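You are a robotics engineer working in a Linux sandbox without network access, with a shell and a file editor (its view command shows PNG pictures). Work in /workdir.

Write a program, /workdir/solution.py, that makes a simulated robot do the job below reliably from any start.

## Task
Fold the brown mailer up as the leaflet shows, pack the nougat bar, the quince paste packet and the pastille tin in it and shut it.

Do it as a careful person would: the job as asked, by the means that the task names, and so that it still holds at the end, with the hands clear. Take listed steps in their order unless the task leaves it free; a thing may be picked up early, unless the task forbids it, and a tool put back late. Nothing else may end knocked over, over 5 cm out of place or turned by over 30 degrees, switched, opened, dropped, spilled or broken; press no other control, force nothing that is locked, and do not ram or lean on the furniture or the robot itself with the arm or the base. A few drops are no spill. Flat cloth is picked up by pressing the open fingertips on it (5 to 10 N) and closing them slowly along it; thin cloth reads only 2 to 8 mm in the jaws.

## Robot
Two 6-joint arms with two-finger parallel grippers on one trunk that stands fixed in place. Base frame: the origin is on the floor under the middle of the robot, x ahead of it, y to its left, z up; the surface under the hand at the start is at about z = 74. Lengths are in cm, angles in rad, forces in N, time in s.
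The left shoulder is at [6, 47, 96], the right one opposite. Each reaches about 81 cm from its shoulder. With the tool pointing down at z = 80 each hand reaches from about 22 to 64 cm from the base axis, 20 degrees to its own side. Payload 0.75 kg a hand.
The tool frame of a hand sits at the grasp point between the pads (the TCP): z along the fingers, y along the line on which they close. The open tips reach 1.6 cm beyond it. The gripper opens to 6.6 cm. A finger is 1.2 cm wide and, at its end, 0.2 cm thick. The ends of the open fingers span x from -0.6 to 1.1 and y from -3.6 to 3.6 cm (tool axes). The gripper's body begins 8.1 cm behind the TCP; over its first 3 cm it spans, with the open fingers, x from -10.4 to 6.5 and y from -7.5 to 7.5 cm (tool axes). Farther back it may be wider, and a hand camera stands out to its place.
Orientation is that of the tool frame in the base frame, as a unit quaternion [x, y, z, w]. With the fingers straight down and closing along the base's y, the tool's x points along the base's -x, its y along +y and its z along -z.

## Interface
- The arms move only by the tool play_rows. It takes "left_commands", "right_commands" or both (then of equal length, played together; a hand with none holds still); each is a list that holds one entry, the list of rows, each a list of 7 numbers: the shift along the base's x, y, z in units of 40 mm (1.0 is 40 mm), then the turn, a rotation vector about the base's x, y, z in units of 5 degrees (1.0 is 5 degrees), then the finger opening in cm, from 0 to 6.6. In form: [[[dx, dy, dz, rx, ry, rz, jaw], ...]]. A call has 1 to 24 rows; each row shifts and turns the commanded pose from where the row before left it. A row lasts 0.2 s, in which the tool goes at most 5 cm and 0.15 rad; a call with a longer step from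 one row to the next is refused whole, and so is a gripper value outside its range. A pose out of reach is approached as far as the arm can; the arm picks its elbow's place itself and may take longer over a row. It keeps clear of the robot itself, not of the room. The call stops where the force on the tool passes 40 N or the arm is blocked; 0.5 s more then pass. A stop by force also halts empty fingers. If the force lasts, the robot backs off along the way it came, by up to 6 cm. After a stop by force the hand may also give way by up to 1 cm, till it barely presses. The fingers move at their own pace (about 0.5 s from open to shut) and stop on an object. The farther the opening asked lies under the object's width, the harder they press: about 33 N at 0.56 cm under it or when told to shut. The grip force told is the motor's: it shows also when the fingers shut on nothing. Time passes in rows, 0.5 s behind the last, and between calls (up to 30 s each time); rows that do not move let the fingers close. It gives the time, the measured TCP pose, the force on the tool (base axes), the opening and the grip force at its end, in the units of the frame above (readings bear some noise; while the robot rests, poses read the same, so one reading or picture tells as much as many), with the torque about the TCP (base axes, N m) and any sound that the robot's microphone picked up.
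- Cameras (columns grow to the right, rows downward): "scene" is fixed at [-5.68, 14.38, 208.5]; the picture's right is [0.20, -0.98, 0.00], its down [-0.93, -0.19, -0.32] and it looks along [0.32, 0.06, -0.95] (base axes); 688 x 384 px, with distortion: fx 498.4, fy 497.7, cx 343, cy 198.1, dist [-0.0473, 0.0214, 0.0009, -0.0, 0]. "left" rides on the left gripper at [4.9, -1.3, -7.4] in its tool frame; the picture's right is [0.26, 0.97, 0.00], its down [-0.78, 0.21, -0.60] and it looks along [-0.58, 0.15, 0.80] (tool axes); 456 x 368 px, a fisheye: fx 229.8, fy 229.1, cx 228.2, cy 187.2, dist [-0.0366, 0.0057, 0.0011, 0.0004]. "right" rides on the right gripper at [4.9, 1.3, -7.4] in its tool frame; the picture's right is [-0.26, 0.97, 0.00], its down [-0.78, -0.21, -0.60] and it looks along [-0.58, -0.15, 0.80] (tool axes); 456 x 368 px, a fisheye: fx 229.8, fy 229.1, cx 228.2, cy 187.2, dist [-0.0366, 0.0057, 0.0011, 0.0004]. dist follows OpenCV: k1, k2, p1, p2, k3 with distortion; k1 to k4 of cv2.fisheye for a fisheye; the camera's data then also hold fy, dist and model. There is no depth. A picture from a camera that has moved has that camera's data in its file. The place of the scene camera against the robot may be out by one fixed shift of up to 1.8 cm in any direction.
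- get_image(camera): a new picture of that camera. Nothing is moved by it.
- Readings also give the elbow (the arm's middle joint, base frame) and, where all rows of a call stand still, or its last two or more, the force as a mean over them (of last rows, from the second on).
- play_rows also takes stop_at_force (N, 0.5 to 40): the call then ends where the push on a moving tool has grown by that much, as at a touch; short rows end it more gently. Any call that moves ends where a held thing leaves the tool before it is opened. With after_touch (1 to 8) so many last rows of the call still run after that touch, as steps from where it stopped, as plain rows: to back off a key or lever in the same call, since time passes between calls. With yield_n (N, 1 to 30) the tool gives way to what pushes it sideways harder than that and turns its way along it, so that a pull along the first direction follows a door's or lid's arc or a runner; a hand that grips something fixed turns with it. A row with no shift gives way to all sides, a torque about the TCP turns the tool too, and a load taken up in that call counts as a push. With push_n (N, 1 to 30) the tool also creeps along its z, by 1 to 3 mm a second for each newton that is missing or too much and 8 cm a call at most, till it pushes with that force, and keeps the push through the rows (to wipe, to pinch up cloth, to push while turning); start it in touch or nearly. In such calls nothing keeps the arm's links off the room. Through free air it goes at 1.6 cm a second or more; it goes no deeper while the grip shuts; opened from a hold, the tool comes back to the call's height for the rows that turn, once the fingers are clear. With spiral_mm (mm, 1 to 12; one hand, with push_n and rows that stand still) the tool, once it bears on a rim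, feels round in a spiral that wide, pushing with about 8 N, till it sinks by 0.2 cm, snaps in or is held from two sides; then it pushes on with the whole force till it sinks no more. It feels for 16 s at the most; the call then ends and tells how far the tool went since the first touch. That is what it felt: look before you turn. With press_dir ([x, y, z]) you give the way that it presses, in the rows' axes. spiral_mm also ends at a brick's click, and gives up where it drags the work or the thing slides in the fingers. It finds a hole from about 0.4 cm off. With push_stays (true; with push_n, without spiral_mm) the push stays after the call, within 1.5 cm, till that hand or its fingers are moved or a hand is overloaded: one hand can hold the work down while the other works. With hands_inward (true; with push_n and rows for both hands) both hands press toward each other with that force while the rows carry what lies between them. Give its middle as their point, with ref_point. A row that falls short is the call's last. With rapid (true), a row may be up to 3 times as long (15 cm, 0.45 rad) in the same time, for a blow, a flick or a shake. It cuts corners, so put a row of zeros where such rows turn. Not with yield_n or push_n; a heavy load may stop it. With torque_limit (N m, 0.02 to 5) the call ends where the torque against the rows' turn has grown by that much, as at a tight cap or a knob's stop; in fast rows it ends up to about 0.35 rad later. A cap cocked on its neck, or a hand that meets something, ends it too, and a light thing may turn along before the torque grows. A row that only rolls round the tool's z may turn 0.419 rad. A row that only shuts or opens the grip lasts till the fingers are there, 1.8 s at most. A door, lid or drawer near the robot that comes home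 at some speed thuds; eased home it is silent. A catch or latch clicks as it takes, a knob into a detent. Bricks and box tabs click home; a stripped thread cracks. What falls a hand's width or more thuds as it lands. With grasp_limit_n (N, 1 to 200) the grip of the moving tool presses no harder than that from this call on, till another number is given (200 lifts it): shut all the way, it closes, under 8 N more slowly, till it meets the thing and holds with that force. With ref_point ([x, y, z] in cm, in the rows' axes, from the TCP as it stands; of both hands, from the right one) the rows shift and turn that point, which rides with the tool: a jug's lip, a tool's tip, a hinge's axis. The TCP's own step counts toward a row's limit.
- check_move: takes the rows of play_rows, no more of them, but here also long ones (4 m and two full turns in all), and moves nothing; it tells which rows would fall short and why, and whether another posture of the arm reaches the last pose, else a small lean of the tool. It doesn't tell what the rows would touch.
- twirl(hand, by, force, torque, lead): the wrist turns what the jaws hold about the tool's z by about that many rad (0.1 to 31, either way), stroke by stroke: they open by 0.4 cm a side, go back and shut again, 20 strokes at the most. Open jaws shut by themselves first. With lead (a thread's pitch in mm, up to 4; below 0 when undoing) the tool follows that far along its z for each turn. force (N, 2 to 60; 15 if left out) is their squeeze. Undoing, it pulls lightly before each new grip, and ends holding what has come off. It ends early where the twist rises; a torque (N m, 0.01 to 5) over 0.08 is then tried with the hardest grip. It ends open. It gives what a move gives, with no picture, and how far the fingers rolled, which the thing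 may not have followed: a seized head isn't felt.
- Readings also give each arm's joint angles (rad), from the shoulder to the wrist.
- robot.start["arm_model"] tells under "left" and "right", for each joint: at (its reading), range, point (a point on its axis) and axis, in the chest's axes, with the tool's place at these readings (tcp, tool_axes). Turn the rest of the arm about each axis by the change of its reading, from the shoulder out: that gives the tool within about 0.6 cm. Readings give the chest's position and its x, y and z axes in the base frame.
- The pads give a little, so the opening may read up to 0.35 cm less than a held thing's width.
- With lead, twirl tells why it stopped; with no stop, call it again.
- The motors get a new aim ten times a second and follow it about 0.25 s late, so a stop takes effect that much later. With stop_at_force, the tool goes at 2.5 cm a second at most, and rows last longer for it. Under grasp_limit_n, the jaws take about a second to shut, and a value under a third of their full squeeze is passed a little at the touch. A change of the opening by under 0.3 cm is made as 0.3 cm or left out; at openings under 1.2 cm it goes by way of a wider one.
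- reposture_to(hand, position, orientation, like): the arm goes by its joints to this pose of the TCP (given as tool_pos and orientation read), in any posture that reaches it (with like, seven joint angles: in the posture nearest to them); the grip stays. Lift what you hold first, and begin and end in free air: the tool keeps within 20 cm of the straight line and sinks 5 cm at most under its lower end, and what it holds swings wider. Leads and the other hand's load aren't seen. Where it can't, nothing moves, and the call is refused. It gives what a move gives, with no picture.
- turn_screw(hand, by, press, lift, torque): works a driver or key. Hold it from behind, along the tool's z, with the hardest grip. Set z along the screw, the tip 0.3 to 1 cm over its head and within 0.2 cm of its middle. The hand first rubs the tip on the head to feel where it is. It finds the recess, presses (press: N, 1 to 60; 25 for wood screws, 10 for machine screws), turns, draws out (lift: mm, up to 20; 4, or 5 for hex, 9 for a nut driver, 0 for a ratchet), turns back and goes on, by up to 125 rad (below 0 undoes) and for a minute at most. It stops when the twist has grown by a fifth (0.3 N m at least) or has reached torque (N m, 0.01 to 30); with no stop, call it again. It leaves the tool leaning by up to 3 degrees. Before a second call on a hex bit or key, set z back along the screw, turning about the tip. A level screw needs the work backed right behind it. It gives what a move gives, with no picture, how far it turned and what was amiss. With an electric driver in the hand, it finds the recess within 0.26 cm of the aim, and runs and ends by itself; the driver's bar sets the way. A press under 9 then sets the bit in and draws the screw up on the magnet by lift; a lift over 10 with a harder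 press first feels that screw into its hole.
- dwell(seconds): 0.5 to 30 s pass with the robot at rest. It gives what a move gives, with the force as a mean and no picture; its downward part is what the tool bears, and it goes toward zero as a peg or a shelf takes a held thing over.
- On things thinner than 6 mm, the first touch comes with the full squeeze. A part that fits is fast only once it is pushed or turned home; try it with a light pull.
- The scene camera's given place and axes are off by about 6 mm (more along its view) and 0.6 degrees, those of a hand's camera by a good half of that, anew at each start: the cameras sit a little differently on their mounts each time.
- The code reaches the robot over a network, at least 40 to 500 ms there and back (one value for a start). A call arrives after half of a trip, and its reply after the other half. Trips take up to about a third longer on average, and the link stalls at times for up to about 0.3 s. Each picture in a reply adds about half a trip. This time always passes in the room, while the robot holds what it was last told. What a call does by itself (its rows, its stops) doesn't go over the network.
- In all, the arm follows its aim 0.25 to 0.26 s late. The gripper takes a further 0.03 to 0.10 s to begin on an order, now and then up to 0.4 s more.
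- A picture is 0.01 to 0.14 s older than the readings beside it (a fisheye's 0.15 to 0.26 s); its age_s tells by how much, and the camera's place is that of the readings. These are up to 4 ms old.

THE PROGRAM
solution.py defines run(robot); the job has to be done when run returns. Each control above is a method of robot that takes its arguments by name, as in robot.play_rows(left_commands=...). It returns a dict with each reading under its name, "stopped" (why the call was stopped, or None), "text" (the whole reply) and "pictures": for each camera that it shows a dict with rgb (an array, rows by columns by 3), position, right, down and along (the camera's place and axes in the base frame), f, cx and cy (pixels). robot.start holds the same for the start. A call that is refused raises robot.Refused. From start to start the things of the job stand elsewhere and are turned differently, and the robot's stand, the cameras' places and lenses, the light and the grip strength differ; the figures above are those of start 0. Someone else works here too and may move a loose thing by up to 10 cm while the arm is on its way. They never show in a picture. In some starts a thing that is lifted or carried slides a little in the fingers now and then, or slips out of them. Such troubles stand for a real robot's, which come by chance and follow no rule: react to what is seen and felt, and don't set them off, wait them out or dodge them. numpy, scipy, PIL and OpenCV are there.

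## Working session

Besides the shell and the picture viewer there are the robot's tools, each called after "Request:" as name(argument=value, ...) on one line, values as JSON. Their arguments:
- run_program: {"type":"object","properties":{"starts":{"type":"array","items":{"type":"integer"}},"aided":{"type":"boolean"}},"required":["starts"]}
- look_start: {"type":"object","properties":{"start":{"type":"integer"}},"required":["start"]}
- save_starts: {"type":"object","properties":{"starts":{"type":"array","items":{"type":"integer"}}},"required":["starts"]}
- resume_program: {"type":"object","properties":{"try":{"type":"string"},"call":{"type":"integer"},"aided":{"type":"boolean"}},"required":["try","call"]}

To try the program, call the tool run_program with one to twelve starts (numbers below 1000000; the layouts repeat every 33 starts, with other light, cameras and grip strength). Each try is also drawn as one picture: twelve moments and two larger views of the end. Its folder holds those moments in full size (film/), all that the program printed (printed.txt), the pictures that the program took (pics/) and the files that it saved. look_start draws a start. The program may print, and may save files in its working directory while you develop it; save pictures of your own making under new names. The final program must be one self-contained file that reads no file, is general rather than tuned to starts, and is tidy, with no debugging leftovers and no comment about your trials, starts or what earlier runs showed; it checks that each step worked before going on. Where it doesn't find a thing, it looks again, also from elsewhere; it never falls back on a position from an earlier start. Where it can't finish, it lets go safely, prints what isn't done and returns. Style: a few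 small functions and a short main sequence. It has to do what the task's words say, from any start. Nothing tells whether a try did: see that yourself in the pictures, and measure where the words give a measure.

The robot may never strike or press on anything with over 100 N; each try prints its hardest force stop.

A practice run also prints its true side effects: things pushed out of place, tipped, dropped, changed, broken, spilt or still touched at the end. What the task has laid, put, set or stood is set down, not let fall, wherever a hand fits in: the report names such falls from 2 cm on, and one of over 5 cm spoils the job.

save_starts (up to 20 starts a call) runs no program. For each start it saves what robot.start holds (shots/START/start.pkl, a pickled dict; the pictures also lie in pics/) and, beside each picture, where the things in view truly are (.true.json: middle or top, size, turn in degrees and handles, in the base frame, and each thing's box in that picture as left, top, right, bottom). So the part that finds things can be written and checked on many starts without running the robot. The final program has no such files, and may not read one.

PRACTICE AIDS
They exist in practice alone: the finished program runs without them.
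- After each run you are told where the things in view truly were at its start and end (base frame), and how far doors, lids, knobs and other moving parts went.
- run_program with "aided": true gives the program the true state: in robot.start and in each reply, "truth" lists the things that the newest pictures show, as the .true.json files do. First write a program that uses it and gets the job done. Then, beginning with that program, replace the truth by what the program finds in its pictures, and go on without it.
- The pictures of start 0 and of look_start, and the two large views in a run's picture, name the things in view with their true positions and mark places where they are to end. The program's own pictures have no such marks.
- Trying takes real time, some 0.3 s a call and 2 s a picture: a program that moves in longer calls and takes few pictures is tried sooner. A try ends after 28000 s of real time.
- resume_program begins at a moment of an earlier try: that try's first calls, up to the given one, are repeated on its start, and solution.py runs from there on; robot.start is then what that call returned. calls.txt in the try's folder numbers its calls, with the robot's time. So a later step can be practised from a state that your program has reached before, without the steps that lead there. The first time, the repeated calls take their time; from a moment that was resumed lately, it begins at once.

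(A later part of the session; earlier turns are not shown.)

```bash
cd /workdir; sed -n 341,677p steps.py
```

```text
    """Keep the box on the table with this hand: by its side wall once that is finished, else by the bottom."""
    if b.holds(hand):
        return
    if hand in b.latched:
        b.fly(hand, ((9, -3.5, 10.5), ASTRIDE, 4), ((9, -2.3, 7.5),))
        b.go(hand, ((9, -0.5, 3),), step=1.5)
        b.grip(hand, 0, rest=1)
        b.check_pinch(hand, 'side wall')
        b.go(hand, (None, None, None, -17 * Z), rest=1, may_stop=True)
    else:
        b.hold(hand, 2.2, -2.2, tool((-1, 0), 28, X), 22)
    b.show(f'steady {b.arm[hand].opening}', hand)  #dev
    b.look(OTHER[hand])


def fold_ears(b, hand):
    """Sweep the ears of one side inward with the shut fingers; w is 1 at the back and -1 at the front."""
    def behind(a):
        r, z = ramp(a, (30, 3.6, 1.6), (80, 3.6, 2.2), (160, 3.1, 1.3))
        p = polar(r, a) + polar(0.7 if a < 60 else 0.35, a - 90)
        return (9 + p[0], w * (5.65 - p[1]), z), tool((-1, 0.2 + 0.2 * w), 45, (0, -1, 0.3 + 0.3 * w)), 0

    shift(b, FAR)
    steady(b, OTHER[hand])
    for w, wall in ((1, 'back'), (-1, 'front')):
        ear = b.x[f'{hand} {wall} ear']
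        if ear <= 66:
            v = w * (8 + 4 / np.tan(np.radians(b.x[wall] - 4)) - 0.09 * min(0, ear))
            b.fly(hand, ((18, v, 8), *behind(0)[1:]), ((16.5, v, 2),))
            b.go(hand, ((12.6, v, 1.6),), *map(behind, np.linspace(0, 170, 15)), step=1.5, rest=1, may_stop=True)
            b.show('ear', hand, peek=True, at=(5, 0, 3), zoom=1.4)  #dev
            b.go(hand, behind(145), behind(120), behind(90), ((14, w * 2.5, 2.5),), ((19, w * 2.5, 6),), free=True)


def on_flap(outer, bend, along):
    """A place (u, z) on the outside of the inner wall, `along` from its crease."""
    return ((9.33, CARD / 2) + polar(6.51, outer) + polar(0.66, outer + bend / 2) + polar(along, outer + bend)
            + polar(CARD / 2, outer + bend - 90))


def round_wall(r, a):
    """The waypoint that puts the shut fingertips at this distance and angle from the outer wall's crease."""
    u, z = polar(r, a)
    return (9.5 + u, 0, z + CARD / 2), tool((-1, 0), 48), 0


def raise_wall(b, hand):
    """Get under the flap's edge and swing it up; then push the outer wall itself upright, and let it spring back."""
    steady(b, OTHER[hand])
    chord = np.linalg.norm(on_flap(0, b.x[hand + ' top'] + b.x[hand + ' inner'], 6.42) - (9.5, 0))
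    arc = [round_wall(chord - d, a) for d, a in ((0.6, 2.5), (1.2, 10), (1.6, 22), (2, 36), (2.3, 50), (2.4, 65), (2.4, 80))]
    b.fly(hand, round_wall(18, 40))
    b.fly(hand, round_wall(17, 15), round_wall(16, 7))
    b.go(hand, round_wall(14.5, 2.3), *arc, step=1)
    b.show('swung', hand, peek=True)  #dev
    b.go(hand, round_wall(11, 60), round_wall(11.5, 30), round_wall(9, 11), round_wall(7, 12))
    b.go(hand, *[round_wall(5.5, a) for a in (17, 30, 45, 60, 75, 88, 97)], step=1.1, may_stop=True)
    b.show('pushed', hand, peek=True)  #dev
    b.go(hand, round_wall(5.6, 80), round_wall(5.6, 55), round_wall(12, 35), free=True)


def hold_front(b, hand):
    """Pinch the front wall from above, stand it upright and press the box on the table with it."""
    def grip(off, a):
        R = turn(X, 90) @ tool((-1, 0), 12, X)
        return riding('front', (2, -9.4, CARD / 2) - off * R[:, 2], R, {'front': a})

    a = (b.x['front'] + 90) / 2
    b.fly(hand, (*grip(10, a), 4.5), grip(5, a))
    b.go(hand, grip(0, a), step=1.5)
    b.grip(hand, 0, rest=2)
    b.check_pinch(hand, 'front wall')
    b.go(hand, (*grip(0, 93), None, -14 * Z), rest=1)
    b.show('front held', hand, peek=True)  #dev


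def hold_back(b, hand):
    """Pinch the back wall from the side, across its flat ear, and stand it upright."""
    def grip(off, a):
        R = turn(X, -90) @ tool((-1, 0), 54, X)
        return riding('back', (7.6, 8.5, CARD / 2) - off * R[:, 2] * (1.2, 0.7, 0), R, {'back': a})

    a = b.x['back']
    p, R = grip(8, a)
    b.fly(hand, (p + (2, 0, 4), R, 5), (p,))
    b.go(hand, grip(0, a), step=1.5)
    b.grip(hand, 0, rest=2)
    b.check_pinch(hand, 'back wall')
    b.go(hand, (None, None, None, -5 * Z), (*grip(0, (a + 90) / 2), None, -9 * Z), grip(0, 88.5), angle=0.07, rest=2)
    b.show('upright', hand, peek=True, eye=(-18, -40, 30), at=(-9, 0, 6))  #dev


def square_up(b, hand):
    """Have this hand hold the back wall upright; the other keeps the box in place meanwhile."""
    b.away(*HANDS)
    b.survey()
    hold_front(b, OTHER[hand])
    b.look(hand, now={'front': 90})
    hold_back(b, hand)
    b.let_go(OTHER[hand])
    b.away(OTHER[hand])
    b.look(OTHER[hand], now={'front': 88, 'back': 89})


def tips(P, Q):
    """The waypoint that puts the inner fingertip at P and the outer at Q, both given as (u, z)."""
    d = np.subtract(Q, P)
    tilt = np.degrees(np.arctan2(-d[1], d[0]))
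    v, lean = ramp(tilt, (5, -0.5, 22), (28, 0, 0))
    return (P[0] + d[0] / 2, v, P[1] + d[1] / 2), turn(Y, tilt) @ tool((0, 1), lean), np.hypot(*d)


def roll(b, hand, height):
    """Carry the flap up, over and down with one finger while the other backs the outer wall; work the tabs to their slots."""
    path = [*(round_wall(5.7, a) for a in (55, 70, 86)), tips((10, 7.6), (10.6, 5.8))]
    for bend, along, z in ((45, 3, 5.8), (70, 3, 5.2), (95, 3, 4.7), (120, 3.5, 4), (148, 4.6, 2.9)):
        path.append(tips(on_flap(88, bend, along), polar(z, 88) + (9.5, CARD / 2)))
    b.fly(hand, round_wall(18, 40))
    b.fly(hand, round_wall(18, 22), round_wall(15, 9))
    b.go(hand, round_wall(9, 11), round_wall(7, 12), round_wall(5.6, 20), round_wall(5.6, 35), step=1.5)
    b.go(hand, *path, step=0.7, may_stop=True)
    b.state_of('rolled', hand, True)  #dev
    b.wait(0.5)
    b.go(hand, ((9, -0.5, height), turn(Y, -3) @ ASTRIDE, 1.2), step=0.4, angle=0.03, may_stop=True)
    b.state_of('near', hand)  #dev
    b.grip(hand, 0, grasp_limit_n=8, rest=1)
    b.go(hand, ((9, -0.5, min(height, 2.4)), None, None, -13 * Z), step=0.4, may_stop=True)
    b.state_of('wiped', hand)  #dev
    b.go(hand, ((9.5, -0.5, 2.2), turn(Y, -15) @ ASTRIDE), angle=0.04, rest=4, grasp_limit_n=200, may_stop=True)
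    b.state_of('turned', hand)  #dev
    b.let_go(hand, 3.2)
    b.state_of('off', hand, True)  #dev


def press_wall(b, hand, u, v, force):
    """Lay the shut fingers across the top of a side wall, with their tips at u and v, and press."""
    b.fly(hand, ((u + 1, v, 11), tool((-1, 0), 48), 0), ((u, v, 8.2),))
    b.go(hand, ((u, v, 6.3), None, None, -force * Z), step=0.7, rest=2, may_stop=True)
    b.state_of('pressed', hand)  #dev


def latch(b, hand):
    """Roll a side wall over its ears, and press till the tabs are heard to click."""
    (steady if b.latched else square_up)(b, OTHER[hand])
    for height in (3.1, 3.1, 2, 3.1):
        roll(b, hand, height)
        press_wall(b, hand, 7.2, 0, 14)
        b.go(hand, (None, None, None, 0 * Z), ((9, 0, 11),), free=True)
        if 'click' in b.heard:
            return
    b.back_off()


def draw_near(b, hand):
    """Slide the finished tray to where the hands reach round its lid."""
    if b.holds(hand):
        slide(b, NEAR)
    shift(b, NEAR)


WING = np.array([8.25, 20.1, CARD / 2]), X, frame(turn(Z, 20) @ -X, -Z)     # of each of the lid's flaps: a point of
TUCK = np.array([3, 23.1, CARD / 2]), Y, frame(turn(Z, -45) @ -Y, Z)        # its crease, the way out, the tool's axes
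UPRIGHT = -11                               # the lid's angle while its flaps are folded


def on_lid(flap, out, front, back, lid=UPRIGHT):
    """The waypoint that puts the fingertips this far out from a flap's crease and before the lid."""
    crease, way, R = flap
    return *riding('lid', crease + out * way + (front + back) / 2 * Z, R, {'back': 90, 'lid': lid}), front - back


def hold_lid(b, hand):
    """Pinch the lid across its wing, and stand it up."""
    lid = max(b.x['lid'], -44)
    b.fly(hand, on_lid(WING, 9, 3.3, -3.3, lid))
    b.go(hand, on_lid(WING, -2, 3.3, -3.3, lid), step=2)
    b.grip(hand, 0, rest=1)
    b.check_pinch(hand, 'lid')
    b.go(hand, (None, None, None, -3 * Z), *(on_lid(WING, -2, 0, 0, a) for a in np.linspace(lid, UPRIGHT, 4)),
         (None, None, None, -12 * Z), step=1.5, rest=1, may_stop=True)
    b.show(f'lid held {b.arm[hand].opening}', hand, peek=True, **LIDVIEW)  #dev


def bend_flap(b, hand, flap, radius, top):
    """Swing a flap forward with one finger, while the other stays behind the lid."""
    def behind(a):
        return on_lid(flap, *(polar(radius, a) + polar(CARD / 2, a - 90)), -0.6)

    b.fly(hand, on_lid(flap, 10, -2, -2))
    b.go(hand, on_lid(flap, radius, -2, -2), *map(behind, np.linspace(0, top, 10)), step=1.3, may_stop=True)


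def fold_wing(b, hand):
    """Fold a wing flat on the lid and keep the two pinched."""
    bend_flap(b, hand, WING, 3.6, 150)
    b.grip(hand, 0, rest=2)
    b.show(f'wing {b.arm[hand].opening}', hand, peek=True, **LIDVIEW)  #dev
    b.check_pinch(hand, 'folded wing', 0.33)


def fold_flaps(b, hand):
    """Crease both wings and the tuck, and then the lid itself, so that it stands forward."""
    other = OTHER[hand]
    shift(b, NEAR)
    hold_lid(b, hand)
    fold_wing(b, other)
    b.go(other, (None, None, None, -12 * Z), may_stop=True)
    b.let_go(hand, 5)
    b.go(hand, on_lid(WING, 10, 2.5, -2.5), free=True)
    fold_wing(b, hand)
    b.wait(12)
    b.let_go(hand, 6)
    bend_flap(b, hand, TUCK, 4.4, 110)
    b.show('tuck', hand, peek=True, **LIDVIEW)  #dev
    b.go(hand, on_lid(TUCK, 3, 3, -0.6), on_lid(TUCK, 8, 3, -0.6), free=True)
    b.away(hand)
    b.go(other, (None, None, None, -3 * Z), *(on_lid(WING, -2, 0, 0, a) for a in np.linspace(UPRIGHT, 52, 6)), may_stop=True)
    b.wait(5)
    b.show('forward', other, peek=True, **LIDVIEW)  #dev
    b.go(other, on_lid(WING, -2, 0, 0, 35), on_lid(WING, -2, 0, 0, 18))
    b.let_go(other, 6)


def wedge(lid, tuck, off=0):
    """The waypoint that puts one fingertip on the lid and the other on its tuck."""
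    place = fold({**FLAT, 'back': 89, 'lid': lid, 'tuck': tuck})
    P, Q = (place[n][0] @ (3, v, 0) + place[n][1] for n, v in (('lid', 20.1), ('tuck', 26.4)))
    R = turn(Q - P, *ramp(lid, (5, -55), (55, -10))) @ frame(np.cross(X, Q - P), Q - P)
    return (P + Q) / 2 - off * R[:, 2], R, np.linalg.norm(Q - P)


def pressing_lid(lid, pitch):
    """The waypoint that puts the rear one of the open fingers on the lid."""
    point, _ = riding('lid', (3, 20.1, 0), np.eye(3), {'back': 90, 'lid': lid})
    return finger(point, turn(X, pitch) @ tool((-1, 0), 10, X), 6, Y)


def tuck_in(b, hand):
    """Lower the lid with its tuck bent far enough to pass inside the front wall, and press it home."""
    lid, tuck, bent = b.x['lid'], b.x['tuck'], 122 + 5 * b.again
    press_wall(b, OTHER[hand], 7.7, -2.5, 15)
    if b.at(OTHER[hand])[2] < 5.8:
        raise Failed('the finger missed the side wall')
    b.look(hand)
    b.fly(hand, wedge(lid, tuck, 6))
    b.go(hand, wedge(lid, tuck, 1), *(wedge(a, tuck) for a in np.linspace(lid, max(lid, 44), 7)),
         *(wedge(max(lid, 45), a) for a in np.linspace(tuck, bent, 4)), step=1.2, may_stop=True)
    b.show('wedged', hand, peek=True, **LIDVIEW)  #dev
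    b.go(hand, wedge(57, bent), wedge(66, bent), step=1, may_stop=True)
    b.show('lid 66', hand, peek=True, **LIDVIEW)  #dev
    b.go(OTHER[hand], (None, None, None, 0 * Z), ((13, -2.5, 10),), free=True)
    b.go(hand, pressing_lid(68, 25), pressing_lid(80, 18), pressing_lid(91, 10), (None, None, None, -7 * Z), step=1, may_stop=True)
    b.show('home', hand, peek=True, **LIDVIEW)  #dev
    b.wait(12)
    b.away(*HANDS)


def prepare(b):
    views = b.calibrate()
    b.site = SITES[leaflet_side(views, b.x)]
    achieve(b, 'lay the blank out', lay_out, 'right', tries=4)


def crease_edges(b):
    """Raise the edges that a finger has to get under later."""
    achieve(b, 'crease the left flap', crease_flap, 'left', {'left inner': 11}, tries=6)
    achieve(b, 'crease a wing', crease_wing, b.site.lead, {b.site.lead + ' wing': 9}, tries=6)
    achieve(b, 'crease the right flap', crease_flap, 'right', {'right inner': 11}, tries=6)


def front_wall(b):
    achieve(b, 'fold the front wall', fold_front, 'right', {'front': 77},
            {'front': 87, 'left front ear': -14, 'right front ear': -14}, 4)


def back_wall(b):
    achieve(b, 'fold the back wall', fold_back, b.site.lead, {'back': 60},
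            {'front': 81, 'back': 72, 'lid': -44, b.site.lead + ' wing': 5}, 4)


def side_wall(b, hand):
    ears = {f'{hand} {wall} ear': 87 for wall in ('front', 'back')}
    seated = {**ears, 'front': 89, 'back': 89, hand + ' outer': 90, hand + ' top': 93, hand + ' inner': 86}
    achieve(b, f'fold the {hand} ears', fold_ears, hand, dict.fromkeys(ears, 66), ears, 6)
    achieve(b, f'raise the {hand} wall', raise_wall, hand, {hand + ' outer': 35}, {hand + ' outer': 50, hand + ' inner': 25}, 4)
    b.heard = ''
    achieve(b, f'latch the {hand} wall', latch, hand, {hand + ' outer': 80}, seated, 4)
    b.x.update(seated)
    b.latched.append(hand)
    if len(b.latched) == 1:
        b.let_go(OTHER[hand])
        b.survey()


def pack(b):
    """Stack the goods in the middle of the tray, where the fingers have room."""
    achieve(b, 'draw the tray near', draw_near, 'right')
    for layer, name in enumerate(('nougat bar', 'quince paste packet', 'pastille tin')):
        carry(b, name, b.x['pose'][:3] + b.axes('right') @ (0, 0.2, CARD + layer * THICK), b.x['pose'][3])
        b.survey()
    b.show('packed', 'left')  #dev


def lid_flaps(b):
    achieve(b, 'fold the flaps of the lid', fold_flaps, 'left', {'tuck': 35, 'left wing': 75, 'right wing': 75},
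            {'lid': 12, 'tuck': 55, 'left wing': 103, 'right wing': 103})


def shut(b):
    achieve(b, 'shut the lid', tuck_in, 'left', {'lid': 82}, {'lid': 90, 'tuck': 88}, 5)


STAGES = {
    'laying the blank out': prepare,
    'creasing its edges': crease_edges,
    'the front wall': front_wall,
    'the back wall': back_wall,
    'the right wall': lambda b: side_wall(b, 'right'),
    'the left wall': lambda b: side_wall(b, 'left'),
    'packing': pack,
    'the flaps of the lid': lid_flaps,
    'shutting the lid': shut}


def run(robot):
    b = Hands(robot)
    for k, stage in enumerate(STAGES.values()):
        try:
            stage(b)
        except (Failed, robot.Refused) as why:
            b.back_off()
            with suppress(Failed):
                b.away(*HANDS)
            print(f'{why}. Not done: {", ".join(list(STAGES)[k:])}.')
            return
    print('The mailer is folded, packed and shut.')
LIDVIEW = dict(eye=(30, -30, 32), at=(0, 2, 10), zoom=1.1)  #dev
```

```bash
cd /workdir; cat vision.py; cat dev.py
```

```text
TABLE = 74.0
CARD = 0.27
THICK = 1.6                                 # of all three goods
GOODS = {                                   # length, width, range of hue, least saturation
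    'pastille tin': (7.2, 4.8, (240, 290), 0.22),
    'quince paste packet': (8.5, 4.5, (5, 29), 0.36),
    'nougat bar': (11, 3.6, (40, 66), 0.45)}
CELL = 0.2
GRID = np.stack(np.meshgrid(np.arange(6, 86, CELL), np.arange(-64, 72, CELL), [0.0]), -1)[:, :, 0]


def panels():
    """The blank's panels as (parent, outline), in cm with u to the right and v toward the lid.

    Outlines run anticlockwise and begin with their crease."""
    found = {
        'base': (None, [(-9.33, -5.65), (9.33, -5.65), (9.33, 5.65), (-9.33, 5.65)]),
        'front': ('base', [(9, -5.65), (-9, -5.65), (-9, -12.1), (9, -12.1)]),
        'back': ('base', [(-9, 5.65), (9, 5.65), (9, 12.14), (-9, 12.14)]),
        'lid': ('back', [(-8.25, 12.14), (8.25, 12.14), (8.25, 23.1), (-8.25, 23.1)]),
        'tuck': ('lid', [(-7.85, 23.1), (7.85, 23.1), (7.75, 27.6), (7.1, 28.7), (5.9, 29.15), (-5.9, 29.15),
                         (-7.1, 28.7), (-7.75, 27.6)])}
    ear = [(9, 12.0), (9, 6.0), (14.35, 6.05), (14.35, 10.35), (12.2, 11.7)]
    half = {
        'outer': ('base', [(9.33, 5.8), (9.33, -5.8), (15.84, -5.8), (15.84, 5.8)]),
        'top': ('outer', [(15.84, 5.45), (15.84, -5.45), (16.5, -5.45), (16.5, 5.45)]),
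        'inner': ('top', [(16.5, 5.4), (16.5, -5.4), (22.92, -5.1), (22.92, 5.1)]),
        'front ear': ('front', [(u, -v) for u, v in ear[1::-1] + ear[:1:-1]]),
        'back ear': ('back', ear),
        'wing': ('lid', [(8.25, 22.65), (8.25, 12.55), (9.5, 12.7), (10.6, 13.3), (11.9, 14.3), (13, 15.7),
                         (13.9, 17.1), (13.9, 20.6)])}
    for name, (parent, outline) in half.items():
        mirrored = [(-u, v) for u, v in outline[1::-1] + outline[:1:-1]]
        for side, points in (('right ', outline), ('left ', mirrored)):
            found[side + name] = (side + parent if parent in half else parent, points)
    return {name: (parent, np.array(points, float)) for name, (parent, points) in found.items()}


PANELS = panels()
CREASES = list(PANELS)[1:]


def rim(outline, gap=0.5):
    """Points along an outline, with the outward normal at each."""
    points, normals = [], []
    for a, b in zip(outline, np.roll(outline, -1, 0)):
        n = max(1, int(np.linalg.norm(b - a) / gap))
        t = unit(b - a)
        points += [(*(a + (b - a) * (k + 0.5) / n), 0) for k in range(n)]
        normals += [(t[1], -t[0], 0)] * n
    return np.array(points), np.array(normals)


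RIMS = {name: rim(outline) for name, (_, outline) in PANELS.items()}
CUTS = {name: points[normals @ normals[0] < 0.9] + Z * CARD / 2 for name, (points, normals) in RIMS.items()}
BORDERS = {name: np.vstack([np.linspace((*a, CARD / 2), (*b, CARD / 2), 1 + int(np.linalg.norm(b - a) / 4), False)
                            for a, b in zip(outline, np.roll(outline, -1, 0))]) for name, (_, outline) in PANELS.items()}


def fold(x):
    """Where each panel lies, as (R, t) for points of the flat blank, given the pose and the creases in x."""
    u, v, z, yaw = x['pose']
    place = {'base': (turn(Z, yaw), np.array([u, v, z]))}
    for name in CREASES:
        parent, outline = PANELS[name]
        R, t = place[parent]
        hinge, bend = np.array([*outline[0], CARD / 2]), turn([*(outline[1] - outline[0]), 0], x[name])
        place[name] = R @ bend, t + R @ (hinge - bend @ hinge)
    return place


def cast(place, eye, points):
    """The first panel on the way from the eye to each point: how far (1 is at the point), and its normal."""
    near, normal = np.full(len(points), np.inf), np.zeros((len(points), 3))
    for name, (R, t) in place.items():
        outline = PANELS[name][1]
        origin, rays = (eye - t) @ R, (points - eye) @ R
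        far = (CARD / 2 - origin[2]) / (rays[:, 2] + 1e-12)
        hits = origin[:2] + rays[:, :2] * far[:, None]
        edges = np.roll(outline, -1, 0) - outline
        inward = np.c_[-edges[:, 1], edges[:, 0]] / np.linalg.norm(edges, axis=1)[:, None]
        first = np.all(hits @ inward.T > (outline * inward).sum(1) - 0.12, axis=1) & (far > 0) & (far < near)
        near[first], normal[first] = far[first], R[:, 2]
    return near, normal


def grey(picture):
    """The colour that grey things have in this camera."""
    pixels = np.asarray(picture['rgb'], np.float32)[::3, ::3].reshape(-1, 3)
    pixels = pixels[(pixels.min(1) > 45) & (pixels.max(1) < 250)]
    tints, tint = np.log(pixels / pixels[:, 1:2]), np.zeros(3, np.float32)
    for width in (0.25, 0.15, 0.1, 0.06, 0.06):
        tint = np.median(tints[np.abs(tints - tint).max(1) < width], 0)
    return np.exp(tint)


class View:
    """One picture, with the readings that place its camera."""

    def __init__(self, name, picture, arm=None, tint=1):
        self.name, self.data, self.arm = name, picture, arm
        self.at = np.array(picture['position'], float)
        self.axes = np.array([picture[k] for k in ('right', 'down', 'along')], float).T
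        self.rgb = cv2.GaussianBlur(np.asarray(picture['rgb'], np.float32) / tint, (0, 0), 0.7)
        self.light = self.rgb.mean(-1)
        red, _, blue = np.moveaxis(np.asarray(picture['rgb']), -1, 0)
        self.glare = red > 245              # card that is overexposed gets its colour back
        washed = self.glare & (blue < 240) & (self.rgb[..., 2] > 165) & (self.rgb[..., 0] - self.rgb[..., 2] > 20)
        self.rgb[washed] = self.light[washed, None] * (1.19, 1.02, 0.79)
        self.warm = (self.rgb[..., 0] - self.rgb[..., 2]) / (self.rgb.sum(-1) + 15)
        if arm:
            self.q, self.opening = arm.q, arm.opening
            tip, R, _ = arm.fk(arm.q)
            self.at, self.axes = (self.at - tip) @ R, R.T @ self.axes

    def camera(self, x):
        """The camera's place and axes in the base frame."""
        if not self.arm:
            return self.at + x['scene'][:3], Rot.from_rotvec(x['scene'][3:]).as_matrix() @ self.axes
        tip, R, _ = self.arm.fk(self.q + x[self.name + ' joints'])
        return tip + R @ (self.at + x[self.name + ' mount']), R @ self.axes

    def project(self, camera, points):
        a, b, depth = np.moveaxis((points - camera[0]) @ camera[1], -1, 0)
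        k = self.data['dist']
        if self.data['model'] == 'fisheye':
            r = np.hypot(a, b) + 1e-9
            t = np.arctan2(r, depth)
            scale = t * np.polyval([k[3], k[2], k[1], k[0], 1], t * t) / r
            a, b = a * scale, b * scale
        else:
            a, b = a / depth, b / depth
            r2 = a * a + b * b
            scale = np.polyval([k[4], k[1], k[0], 1], r2)
            a, b = (a * scale + 2 * k[2] * a * b + k[3] * (r2 + 2 * a * a),
                    b * scale + 2 * k[3] * a * b + k[2] * (r2 + 2 * b * b))
        return np.stack([a * self.data['f'] + self.data['cx'], b * self.data['fy'] + self.data['cy']], -1)

    def overhead(self, x, z):
        """Hue, saturation and value of the level z, on the cells of GRID; black where it is out of sight."""
        camera, points = self.camera(x), GRID + z * Z
        pixels = self.project(camera, points).astype(np.float32)
        sight = points - camera[0]
        pixels[sight @ camera[1][:, 2] < 0.5 * np.linalg.norm(sight, axis=-1)] = -9
        return cv2.cvtColor(cv2.remap(self.rgb / 255, pixels, None, cv2.INTER_LINEAR), cv2.COLOR_RGB2HSV)

    def across(self, camera, points, along, outward):
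        """The pixels of points on an edge, and the edge's outward normal in the picture."""
        pixels = self.project(camera, points)
        t = self.project(camera, points + 0.05 * along) - pixels
        normal = t[:, ::-1] * [1, -1] / (np.linalg.norm(t, axis=1)[:, None] + 1e-9)
        out = ((self.project(camera, points + 0.05 * outward) - pixels) * normal).sum(1)
        return pixels, normal * np.where(out < 0, -1, 1)[:, None]

    def profiles(self, image, pixels, normal, reach):
        """The image just inside and just outside of each place up to `reach` pixels across an edge."""
        steps = np.arange(-reach - 1.5, reach + 1.6, 0.5)
        grid = (pixels[:, None] + normal[:, None] * steps[:, None]).astype(np.float32)
        values = cv2.remap(image, grid[..., 0], grid[..., 1], cv2.INTER_LINEAR)
        return steps[3:-3], values[:, :-6], values[:, 6:]


def find_good(view, x, name):
    """A good's middle, its turn, and by how much its outline is off the true size; None if it doesn't show."""
    length, width, hues, least = GOODS[name]
    masks = [cv2.morphologyEx(cv2.inRange(view.overhead(x, z), (hues[0], least, 0.12), (hues[1], 1, 2)),
                              cv2.MORPH_CLOSE, np.ones((5, 5))) for z in (TABLE, TABLE + THICK)]
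    mask = cv2.morphologyEx(masks[0] & masks[1], cv2.MORPH_OPEN, np.ones((4, 4)))
    found = []
    for outline in cv2.findContours(mask, cv2.RETR_EXTERNAL, cv2.CHAIN_APPROX_SIMPLE)[0]:
        middle, size, yaw = cv2.minAreaRect(outline)
        off = CELL * (np.sort(size) + 1) - (width, length)
        if cv2.contourArea(outline) * CELL ** 2 > 0.25 * length * width and off.max() < 2.5:
            found.append((GRID[0, 0] + CELL * np.array([*middle, 0]), yaw + 90 * (size[1] > size[0]), np.abs(off).max()))
    return min(found, key=lambda f: f[2], default=None)


def brown(view, x):
    """A vote for each cell of GRID: 1 where the view shows card, -1 where it shows something else that is bright."""
    hue, saturation, value = np.moveaxis(view.overhead(x, TABLE), -1, 0)
    return (value > 0.22) * np.where((abs(hue - 34) < 7) & (abs(saturation - 0.36) < 0.15), 1, -1.0 * (value > 0.33))


def leaflet_side(views, x):
    """The side on which the leaflet stands, told by its drawings of brown card."""
    far = (GRID[..., 0] > 56) & (np.linalg.norm(GRID[..., :2] - x['pose'][:2], axis=-1) > 32)
    drawn = np.zeros(far.shape, np.uint8)
    for view in views:
        drawn |= cv2.morphologyEx(np.uint8(far & (brown(view, x) > 0)), cv2.MORPH_OPEN, np.ones((5, 5)))
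        if drawn.sum() * CELL ** 2 > 40:
            return 'left' if np.median(GRID[drawn > 0, 1]) > 5 else 'right'
    raise Failed('the leaflet is not to be seen')


def find_blank(views, x):
    """The pose at which the flat blank covers the most brown and the least bare table."""
    votes = sum(brown(view, x) for view in views)
    votes, cell, best = cv2.resize(np.float32(votes), None, fx=0.25, fy=0.25, interpolation=cv2.INTER_AREA), 4 * CELL, []
    for yaw in range(-180, 180, 4):
        stamp = np.zeros((81, 81), np.float32)
        for _, outline in PANELS.values():
            cv2.fillConvexPoly(stamp, np.int32(np.round(outline @ turn(Z, yaw)[:2, :2].T / cell + 40)), 1)
        _, score, _, cells = cv2.minMaxLoc(cv2.filter2D(votes, -1, stamp, borderType=cv2.BORDER_CONSTANT))
        best.append((score, *(GRID[0, 0, :2] + cell * (np.array(cells) + 0.375)), TABLE, yaw))
    return np.array(max(best)[1:])


def finger_edges(opening):
    """Points on the outline of the two fingers' ends from TIP, the way along it and the way out of it."""
    found = []
    for s in (-1, 1):
        near, far = (np.array([x, s * (opening / 2 - 0.07), 1.35]) - TIP for x in (0.98, -0.04))
        for p, along, out, span in ((far, near - far, (0, -s, 1), np.linspace(0.2, 0.8, 7)),
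                                    (near, (0.18, s * 0.5, -1), (1, s, 0), np.linspace(0.3, 3, 9)),
                                    (far, (-0.35, s * 0.09, -1), (-1, -s, 0), np.linspace(0.3, 3, 9))):
            found += [(p + np.array(along) * t, along, out) for t in span]
    return np.array(found, float).transpose(1, 0, 2)


def camera_mount(views):
    """How far a hand's camera sits off its stated place, from where the open fingers show."""
    shift = np.zeros(3)
    for reach in (24, 16, 10, 5, 3):
        found = []
        for view in views:
            points, along, out = finger_edges(view.opening)
            pixels, normal = view.across((view.at + shift, view.axes), points, along, out)
            steps, inside, outside = view.profiles(view.light, pixels, normal, reach)
            step = (outside - inside) / (outside + inside + 60)
            good = step.max(1) > 0.05
            found.append((view, points[good], (pixels + normal * steps[step.argmax(1), None])[good], normal[good]))

        def misses(s):
            return np.concatenate([((v.project((v.at + s, v.axes), p) - seen) * n).sum(1) for v, p, seen, n in found] + [s])
        shift = least_squares(misses, shift, loss='cauchy', f_scale=max(0.6, reach / 5)).x
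    return shift


def card_edges(view, x, reach, names=PANELS):
    """Match the panels' edges that should show with steps of colour or shade in the picture.

    Gives for each edge point its panel, its place on the blank, the matched pixel, the normal there and a weight."""
    place, camera = fold(x), view.camera(x)
    which = np.concatenate([[list(PANELS).index(n)] * len(RIMS[n][0]) for n in names])
    flat, out = (np.vstack([RIMS[n][k] for n in names]) for k in (0, 1))
    R, t = (np.array([place[n][k] for n in PANELS])[which] for k in (0, 1))
    out, face = np.einsum('nij,nj->ni', R, out), R[:, :, 2]
    sight = np.einsum('nij,nj->ni', R, flat) + t - camera[0]
    flat[:, 2] = CARD * (((sight * out).sum(1) > 0) == ((sight * face).sum(1) < 0))
    points = np.einsum('nij,nj->ni', R, flat) + t
    along, distance = np.cross(face, out), np.linalg.norm(sight, axis=1)
    aside = np.cross(sight, along)
    aside *= (np.sign((aside * out).sum(1)) / np.linalg.norm(aside, axis=1))[:, None]
    pixels, normal = view.across(camera, points, along, aside)
    behind, other = cast(place, camera[0], points + aside * 0.4)
    hidden = (1 - cast(place, camera[0], points + aside * 0.2)[0]) * distance > 0.8
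    free, stepped = np.isinf(behind), np.abs((other * face).sum(1)) < 0.87
    steps, inside, outside = view.profiles(view.warm, pixels, normal, reach)
    _, lit, beyond = view.profiles(view.light, pixels, normal, reach)
    card = (inside > 0.07) & (inside < 0.33) & (lit > 25)
    colour = (inside - outside) / 0.05 * (outside < 0.11) * (beyond > 0.62 * lit)
    shade = np.abs(lit - beyond) / (lit + beyond + 10) / 0.04 * (outside > 0.07) * (outside < 0.33)
    score = np.where(free[:, None], colour, shade) * card
    best = (np.minimum(score, 4 + 0.1 * score) * (1 - 0.3 * (steps / reach) ** 2)).argmax(1)
    shown = ~hidden & (free | stepped) & (view.profiles(view.light, pixels, normal, 0)[1][:, 0] > 12)
    weight = (score[np.arange(len(best)), best] > 1) * np.where(free, 1, 0.4)
    return [a[shown] for a in (which, flat, pixels + normal * steps[best, None], normal, weight)]


def fit(views, x, spread, reaches=(14, 8, 4, 2.5)):
    """Adjust the entries of x that `spread` names, with their uncertainties, till the model lies on the pictures.

    Gives the new x and the number of edge points that agree with it."""
    sizes = np.cumsum([np.size(x[k]) for k in spread])[:-1]
    scale = np.concatenate([np.broadcast_to(s, np.size(x[k])) for k, s in spread.items()])

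    def state(d):
        return {**x, **{k: x[k] + part.reshape(np.shape(x[k])) for k, part in zip(spread, np.split(d * scale, sizes))}}

    def misses(d):
        y = state(d)
        place = fold(y)
        R, t = (np.array([place[n][k] for n in PANELS]) for k in (0, 1))
        return np.concatenate([((view.project(view.camera(y), np.einsum('nij,nj->ni', R[which], flat) + t[which])
                                 - seen) * normal).sum(1) for view, (which, flat, seen, normal, _) in found])

    d = np.zeros(len(scale))
    for reach in reaches:
        found = [(view, card_edges(view, state(d), reach)) for view in views]
        weight = np.concatenate([edges[4] for _, edges in found])
        miss = misses(d)
        J = np.array([(misses(d + step) - miss) / 0.01 for step in np.eye(len(d)) * 0.01]).T
        start, width = d, reach
        for _ in range(12):
            width = max(0.8, reach / 6, width * 0.7)
            trust = 0.15 * weight / (1 + ((miss + J @ (d - start)) / width) ** 2) ** 2 / width
            d = np.linalg.solve(J.T * trust @ J + np.eye(len(d)), J.T * trust @ (J @ start - miss))
    return state(d), int(((np.abs(misses(d)) < 1.5) & (weight > 0)).sum())


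class Evidence:
    """What speaks for card in each pixel of a view, in square cm, and what for a cut edge."""

    def __init__(self, view, x):
        self.view, self.camera = view, view.camera(x)
        hue, shade = cv2.cvtColor(view.rgb, cv2.COLOR_RGB2HSV)[..., 0], np.log(view.light + 15)
        card = (view.warm > 0.07) & (view.warm < 0.3) & (view.light > 20) & (np.abs(hue - 34) < 9)
        usual = np.median(view.light[card] if card.any() else view.light + 1)
        bare = ((np.abs(view.warm) < 0.06) & ~view.glare) * np.clip((view.light / usual - 0.65) / 0.3, 0, 1)
        if view.arm:                        # the fingers may hide card
            points, along, _ = finger_edges(view.opening)
            for k in (7, 32):
                corners = points[[k, k + 9, k + 9, k]] + along[[k, k + 9, k + 9, k]] * [[-0.3], [-0.3], [8], [8]]
                cv2.fillPoly(bare, [np.int32(view.project((view.at + x[view.name + ' mount'], view.axes), corners))], 0)
        self.card = (1.1 * card - 0.1 - 0.7 * bare) * (np.linalg.norm(x['pose'][:3] - self.camera[0]) / view.data['f']) ** 2
        contrast = np.minimum(np.abs(shade - cv2.GaussianBlur(shade, (0, 0), 2)) / 0.04, 1)
        self.edge = cv2.GaussianBlur(contrast * card * bool(view.arm), (0, 0), 1.4)

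    def match(self, outlines, edges):
        mask = np.zeros(self.card.shape, np.uint8)
        pixels = np.clip(self.view.project(self.camera, np.vstack([*outlines, edges])), -900, 1500).astype(np.float32)
        *outlines, edges = np.split(pixels, np.cumsum([len(o) for o in outlines]))
        for outline in outlines:
            cv2.fillPoly(mask, [np.int32(outline * 16)], 1, cv2.LINE_4, 4)
        return (cv2.mean(self.card, mask)[0] * cv2.countNonZero(mask)
                + 1.5 * cv2.remap(self.edge, edges[None], None, cv2.INTER_LINEAR).sum())


def climb(score, x, moves, sizes):
    """Pattern search: make each of the moves, in shrinking sizes, for as long as that raises the score."""
    best = score(x)
    for size in sizes:
        for _ in range(6):
            before = best
            for move in moves:
                for sign in (size, -size):
                    y = {**x, **{k: x[k] + sign * np.array(d) for k, d in move.items()}}
                    if (value := score(y)) > best:
                        x, best = y, value
                        break
            if best < before + 1:
                break
    return x


def locate(views, x, now, offsets):
    """The mailer's pose and creases, which were x before a step and should be `now` after it, and their support.

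    The search begins at each of the offsets from the old pose."""
    evidence = [Evidence(view, x) for view in views]
    fast = [k for h in HANDS if x[h + ' outer'] > 80 and x[h + ' top'] > 45 and h + ' top' not in now
            for k in CREASES if k in ('front', 'back') or h in k and 'wing' not in k]
    loose = [k for k in CREASES if k not in fast and (k in now or abs(x[k]) > 25)]
    now = {k: now[k] for k in loose if k in now}
    slides = [{'pose': d} for d in ((1, 0, 0, 0), (0, 1, 0, 0), (0, 0, 0, 4), (0, 0.5, 0, -4), (0, 0.5, 0, 4))]
    bends = [{k: 8} for k in loose] + [{'back': 8, 'lid': -12}] * ('back' in loose and 'lid' in loose)

    def score(y):
        place = fold(y)
        outlines = [BORDERS[k] @ R.T + t for k, (R, t) in place.items()]
        edges = np.vstack([y['pose'][:3]] + [CUTS[k] @ place[k][0].T + place[k][1] for k in loose if 'ear' in k])
        odd = sum(min(abs(y[k] - x[k]), abs(y[k] - now.get(k, x[k]))) for k in loose)
        return sum(e.match(outlines, edges) for e in evidence) - 0.15 * odd

    starts = [{**y, 'pose': x['pose'] + d} for y in [{**x, **now}] + [x] * bool(now) for d in offsets]
    y = max((climb(score, y, slides, (4, 2, 1, 0.4)) for y in starts), key=score)
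    y = climb(score, y, slides + bends, (1, 0.4))
    for k, hoped in now.items():
        y = max(({**y, k: a} for a in [y[k], hoped, *np.arange(min(x[k], hoped) - 30, max(x[k], hoped) + 20, 4)]), key=score)
    y = climb(score, y, slides + bends, (1, 0.4, 0.2))
    return fit(views, y, {'pose': [0.4, 0.4, 0.001, 1.5], **dict.fromkeys(loose, 2.0)}, (6, 4, 2.5))


def unknown():
    x = {name: 0.0 for name in CREASES}
    for hand in HANDS:
        x.update({hand + ' joints': np.zeros(6), hand + ' mount': np.zeros(3)})
    return {**x, 'scene': np.zeros(6), 'pose': np.array([0, 0, TABLE, 0.0])}
import builtins, pickle, copy, base64, zlib
np.set_printoptions(suppress=True,precision=2,linewidth=200)
LOCAL='PAR' in globals()
LOG=open('log.txt','w')
def print(*a):
    builtins.print(*a,file=LOG,flush=True)
    if globals().get('ECHO'): builtins.print(*a)
SHORT={'front':'F','back':'B','lid':'lid','tuck':'tuck'}
for s_,S_ in (('left','L'),('right','R')):
    for a_,b_ in (('outer','o'),('top','t'),('inner','i'),('front ear','fe'),('back ear','be'),('wing','w')): SHORT[s_+' '+a_]=S_+b_
def crease_name(n): return n[13:].replace('wall top','top').replace(' wall','').replace(' flap','').replace('lid wing','wing')
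class Proxy:
    def __init__(s,r,b): s.r,s.b=r,b
    def __getattr__(s,k): return getattr(s.r,k)
    def get_image(s,camera): rep=s.r.get_image(camera=camera); s.b.calls+=1; s.b.take(rep); return rep
def devify(Base):
  class Dev(Base):
    def __init__(s,robot):
        s.truth={}; s.fresh=set(); s.t=0; s.calls=0; s.shots=[]; s.looks=[]; s.lags=[]; s.marks={}; s.stops=0; s.take(robot.start); s.model={k:robot.start.get(k) for k in robot.start if k not in('pictures','truth')}; super().__init__(Proxy(robot,s))
    def take(s,rep):
        s.fresh=set()
        for t in rep.get('truth',[]) or []: s.truth[t['name']]=t; s.fresh.add(t['name'])
    def note(s,rep):
        super().note(rep); s.last={k:np.array(v) for k,v in rep.items() if k.endswith('torque')}; s.take(rep); s.t=rep['time_s']; s.calls+=1
        x=[l for l in rep['text'].split('\n') if l and not l.startswith(('left_','right_','chest','time_s','left joints','right joints','stopped','stops so far','left hand out','right hand out','scene','picture'))]
        if x: print('TEXT',x)
        if 'out of reach' in rep['text']: print('TEXT',[l for l in rep['text'].split('\n') if 'out of reach' in l])
    def move(s,paths,**k):
        t0={h:s.arm[h].told for h in paths}; free=k.pop('free',False); super().move(paths,**k)
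        for h in paths:
            a=s.arm[h]; m=np.minimum(a.goal-a.range[:,0],a.range[:,1]-a.goal); key=(h,int(m.argmin()),getattr(s,'tag','')[:6])
            if m.min()<.15 and key not in s.__dict__.setdefault('tight',set()): s.tight.add(key); print('  TIGHT',*key,np.degrees(m.min()).round(1))
        for h in paths if free else ():
            a=s.arm[h]; t=a.told; d=dict(h=h,t=s.t,q=a.q,told=t,way=a.way,run=a.goal-a.turned); a.settle(); s.lags.append({**d,'new':a.told})
    def ang(s): return {crease_name(n):t['now'] for n,t in s.truth.items() if 'now' in t}
    def pose(s): m=s.truth.get('brown mailer'); return np.array([*m['centre'][:2],74,m['yaw']]) if m else s.x['pose']
    def aim(s,hand): return (s.arm[hand].aim[0]-s.x['pose'][:3])@s.axes(hand)
    def view(s,c):
        v=super().view(c)
        if not LOCAL:
            s.shots.append(dict(cam=c,pic={**v.data,'rgb':cv2.imencode('.png',np.asarray(v.data['rgb']))[1]},q=getattr(v,'q',None),opening=getattr(v,'opening',None),x=dict(s.x),ang=s.ang(),fresh={crease_name(n) for n in s.fresh},truth=dict(s.truth),t=s.t,tag=getattr(s,'tag','')))
        return v
    def mark(s,name):
        d={k:v for k,v in s.__dict__.items() if k not in('robot','arm','shots','marks','lags','looks')}; d['heard']=''; d['site']=d['site'] and tuple(d['site'])
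        s.marks[name]=copy.deepcopy(dict(job=d,arm={h:a.__dict__ for h,a in s.arm.items()})); print('==',name,s.calls,round(s.t))
        if LOCAL: s.robot.store(name,s.marks[name])
    @classmethod
    def restore(cls,robot,mark):
        s=cls.__new__(cls); s.__dict__.update(mark['job']); s.robot=Proxy(robot,s); s.shots=[]; s.looks=[]; s.lags=[]; s.marks={}; s.arm={}; s.stops=0; s.site=s.site and Site(*s.site)
        for h,d in mark['arm'].items(): s.arm[h]=Arm.__new__(Arm); s.arm[h].__dict__.update(d); 'goal' in d or s.arm[h].forget()
        return s
    def dump(s): pickle.dump(dict(model=s.model,shots=s.shots,lags=s.lags,looks=s.looks),open('views.pkl','wb')); pickle.dump(s.marks,open('marks.pkl','wb'))
    def state(s):
        m=s.truth.get('brown mailer')
        if not m: return ''
        d=(s.x['pose']-s.pose()-s.bias)[[0,1,3]]; out=[]; said=s.__dict__.setdefault('said',{})
        for n,t in s.truth.items():
            if 'now' in t and abs(t['now']-said.get(n,0))>2.5: said[n]=t['now']; out.append(f"{SHORT[crease_name(n)]}={t['now']:.0f}")
        return (f"box{d.round(1)}" if (abs(d)>[.35,.35,1.5]).any() else '')+('t%.0f '%m['tilt'] if m['tilt']>1.5 else ' ')+' '.join(out)
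    def show(s,tag,h,snap=True,peek=False,**kw):
        a=s.arm[h]; s.tag=tag
        if peek and not LOCAL: s.view('scene')
        e=s.at(h)-s.aim(h); F=a.force@s.axes(h); print(tag,h[0],*(['e',e.round(1)] if abs(e).max()>.35 else []),*(['F',F.round()] if abs(F).max()>13 else []),s.state())
        if snap and LOCAL: s.robot.snap(tag,**kw)
  return Dev
def play(Job,robot,STEPS):
    R=globals().get('RESUME') if LOCAL or robot.start['time_s']>1 else None; names=[n for n,_ in STEPS]; last=globals().get('LAST') or names[-1]
    b=Job.restore(robot,R[1]) if R else Job(robot)
    try:
        for name,step in STEPS[names.index(R[0]) if R else 0:names.index(last)+1]: b.mark(name); step(b)
        b.mark((names+['last'])[names.index(last)+1])
        print('DONE',{SHORT[k]:v for k,v in b.ang().items()})
    except Failed as e: print('FAILED',e); b.show('failed','right',peek=True); b.back_off()
    except Exception:
        import traceback; print(traceback.format_exc())
    finally: print('time',b.t); b.dump()
```

```bash
cd /workdir; ls runs | tail -15; for d in runs/045*135* runs/045*141* runs/045*144* runs/045*158* runs/045*137* runs/045*138*; do echo "## $d"; grep -n -A14 -m1 -e '-- fold the right ears' $d/log.txt | cut -c1-170; done
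```

```text
043_start73
043_start98
044_start16
045_start134
045_start135
045_start137
045_start138
045_start140
045_start141
045_start143
045_start144
045_start145
045_start146
045_start147
045_start158
## runs/045_start135
49:-- fold the right ears 0 396
50-  drag 1.08 [array([14., -0.]), array([14.,  0.])] [ 38.28   0.82  74.   -96.88]
51-steady 0.0 l F [-13.  12.  21.]  
52-ear r e [ 0.2 -0.3 -0.6]  Rbe=163 B=51
53-ear r e [ 0.3 -0.2 -0.7] box[ -1.5  -1.8 -12.5] Rbe=86 Rfe=3 B=56 F=89
54-out r  
55-fold the right ears: not far enough
56--- fold the right ears 1 443
57-  drag 1.08 [array([14.,  0.]), array([14., -0.])] [ 40.05   2.88  74.   -79.46]
58-steady 0.0 l F [-15.  15.  21.]  B=59
59-ear r e [ 0.5  0.3 -0.7] box[ 0.  -0.4 -0.5] Rfe=170 F=81
60-out r  Rfe=90
61--- raise the right wall 0 486
62-swung r  Ro=64 Rt=9 Ri=34
63-pushed r e [ 0.5  0.2 -0.5]  Ro=93 Rt=1 Rbe=96 Rfe=111 Ri=20
## runs/045_start141
43:-- fold the right ears 0 305
44-  drag 1.08 [array([14.,  0.]), array([14., -0.])] [ 38.55   1.17  74.   -96.75]
45-steady 0.0 l F [-10.  11.  25.]  
46-ear r e [-0.  -0.2 -0.6]  Rbe=168 B=60
47-  STOP stopped in row 19 (right hand): the force on the tool passed its limit at 40 N (the readin
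48-ear r box[ -1.7  -1.7 -14.7] Rbe=87 Rfe=20 F=96
49-out r  Rfe=3 F=90
50-fold the right ears: not far enough
51--- fold the right ears 1 349
52-  drag 1.08 [array([14., -0.]), array([14.,  0.])] [ 38.84   1.    74.   -77.23]
53-  drag 1.08 [array([14.,  0.]), array([14., -0.])] [ 38.3    0.61  74.   -90.09]
54-steady 0.0 l F [-11.  14.  26.]  lid=-44
55-ear r e [ 0.5  0.4 -0.3] box[-0.2 -0.3 -2.2] Rfe=172 F=78
56-out r  Rfe=90
57--- raise the right wall 0 396
## runs/045_start144
43:-- fold the right ears 0 328
44-steady 0.0 l F [-9. 13. 23.]  
45-ear r  Rbe=172 B=64
46-  STOP stopped in row 19 (right hand): the force on the tool passed its limit at 40 N (the readin
47-ear r box[ -1.6  -1.6 -15.2] Rbe=91 Rfe=19 F=97
48-  MISLOOK [ 0.   0.1 -0.3] Rfe=-2/4
49-out r  Rfe=4 F=89
50-fold the right ears: not far enough
51--- fold the right ears 1 366
52-  drag 1.08 [array([14.,  0.]), array([14., -0.])] [ 39.24   1.07  74.   -79.95]
53-steady 0.0 l F [-14.  15.  24.]  lid=-45
54-ear r e [ 0.5  1.  -0.3] F [-6. 14. -9.] box[-0.5 -0.6 -5.3] Rfe=172 F=72
55-  MISLOOK [ 0.1  0.1 -0.4] Rbe=73/90
56-out r  Rfe=93
57--- raise the right wall 0 408
## runs/045_start158
49:-- fold the right ears 0 332
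50-steady 0.0 l F [-10.  13.  23.]  
51-ear r e [-0.3 -0.4 -0.4]  Rbe=160 B=53
52-ear r e [ 0.2 -0.3 -0.7] box[ -1.5  -1.7 -12.6] Rfe=7 F=88 Rbe=82
53-  MISLOOK [-0.1 -0.2  1.1] Rbe=73/82
54-out r e [-0.2  0.5  0.4]  
55-fold the right ears: not far enough
56--- fold the right ears 1 365
57-  drag 1.08 [array([14.,  0.]), array([14., -0.])] [ 40.11   3.17  74.   -81.77]
58-steady 0.0 l F [-13.  13.  22.]  B=58
59-ear r e [ 0.5  0.1 -0.4]  Rfe=172 F=81
60-out r e [-0.1  0.3  0.4]  Rfe=89
61--- raise the right wall 0 403
62-swung r  Ro=63 Rt=9 Ri=34
63-pushed r e [ 0.5  0.4 -0.5]  Ro=92 Rfe=104 Rt=1 Ri=20 Rbe=94
## runs/045_start137
47:-- fold the right ears 0 375
48-steady 0.0 l F [-13.  15.  21.]  
49-ear r  Rbe=167 B=67
50-ear r e [ 0.4  0.8 -0.1] box[-0.4 -0.6 -4.2] Rbe=89 F=68 Rfe=172
51-out r  Rfe=93
52--- raise the right wall 0 412
53-swung r  Ro=64 Rt=8 Ri=33
54-pushed r e [ 0.4  0.3 -0.5]  Rbe=100 Ro=94 Rt=1 Ri=19 F=71 Rfe=102
55-  MISLOOK [ 0.1 -0.1  0.5] Ri=26/19
56-out r e [0.1 0.7 0.5]  Rbe=89 Ro=46 Rfe=93
57--- latch the right wall 0 438
58-front held r F [ 5. -5. 13.]  F=92
59-upright l box[-0.   0.2  2.3] B=92 lid=-30 Lw=11
60-  MISLOOK [-0.1  0.   0.2] Lw=0/11 Rfe=85/93
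61-rolled 3.28 z3.0 r  Ro=89 Rt=98 Ri=52 F=88
## runs/045_start138
43:-- fold the right ears 0 331
44-steady 0.0 l F [-10.  14.  23.]  
45-ear r  Rbe=172 B=66
46-ear r box[ 0.1 -0.4 -0.5] Rfe=169 Rbe=91 B=62
47-  MISLOOK [ 0.1 -0.2  0.4] Rbe=76/91 lid=-51/-42
48-out r  Rfe=90
49--- raise the right wall 0 368
50-swung r  Ro=64 Rt=9 Ri=35
51-pushed r e [ 0.5  0.3 -0.6] F [13. -9.  6.]  Rfe=105 Ro=93 Rt=1 Ri=20 Rbe=96
52-out r  Rfe=90 Ro=44 Rbe=91
53--- latch the right wall 0 393
54-front held r F [ 7. -5. 14.]  F=92
55-upright l box[0.2 0.1 1.9] B=90 lid=-30 Lw=14
56-  MISLOOK [ 0.1 -0.2  0.9] lid=-37/-29 Lw=0/14
57-rolled 3.38 z2.9 r  Ro=89 Rt=98 F=90 Ri=54
```

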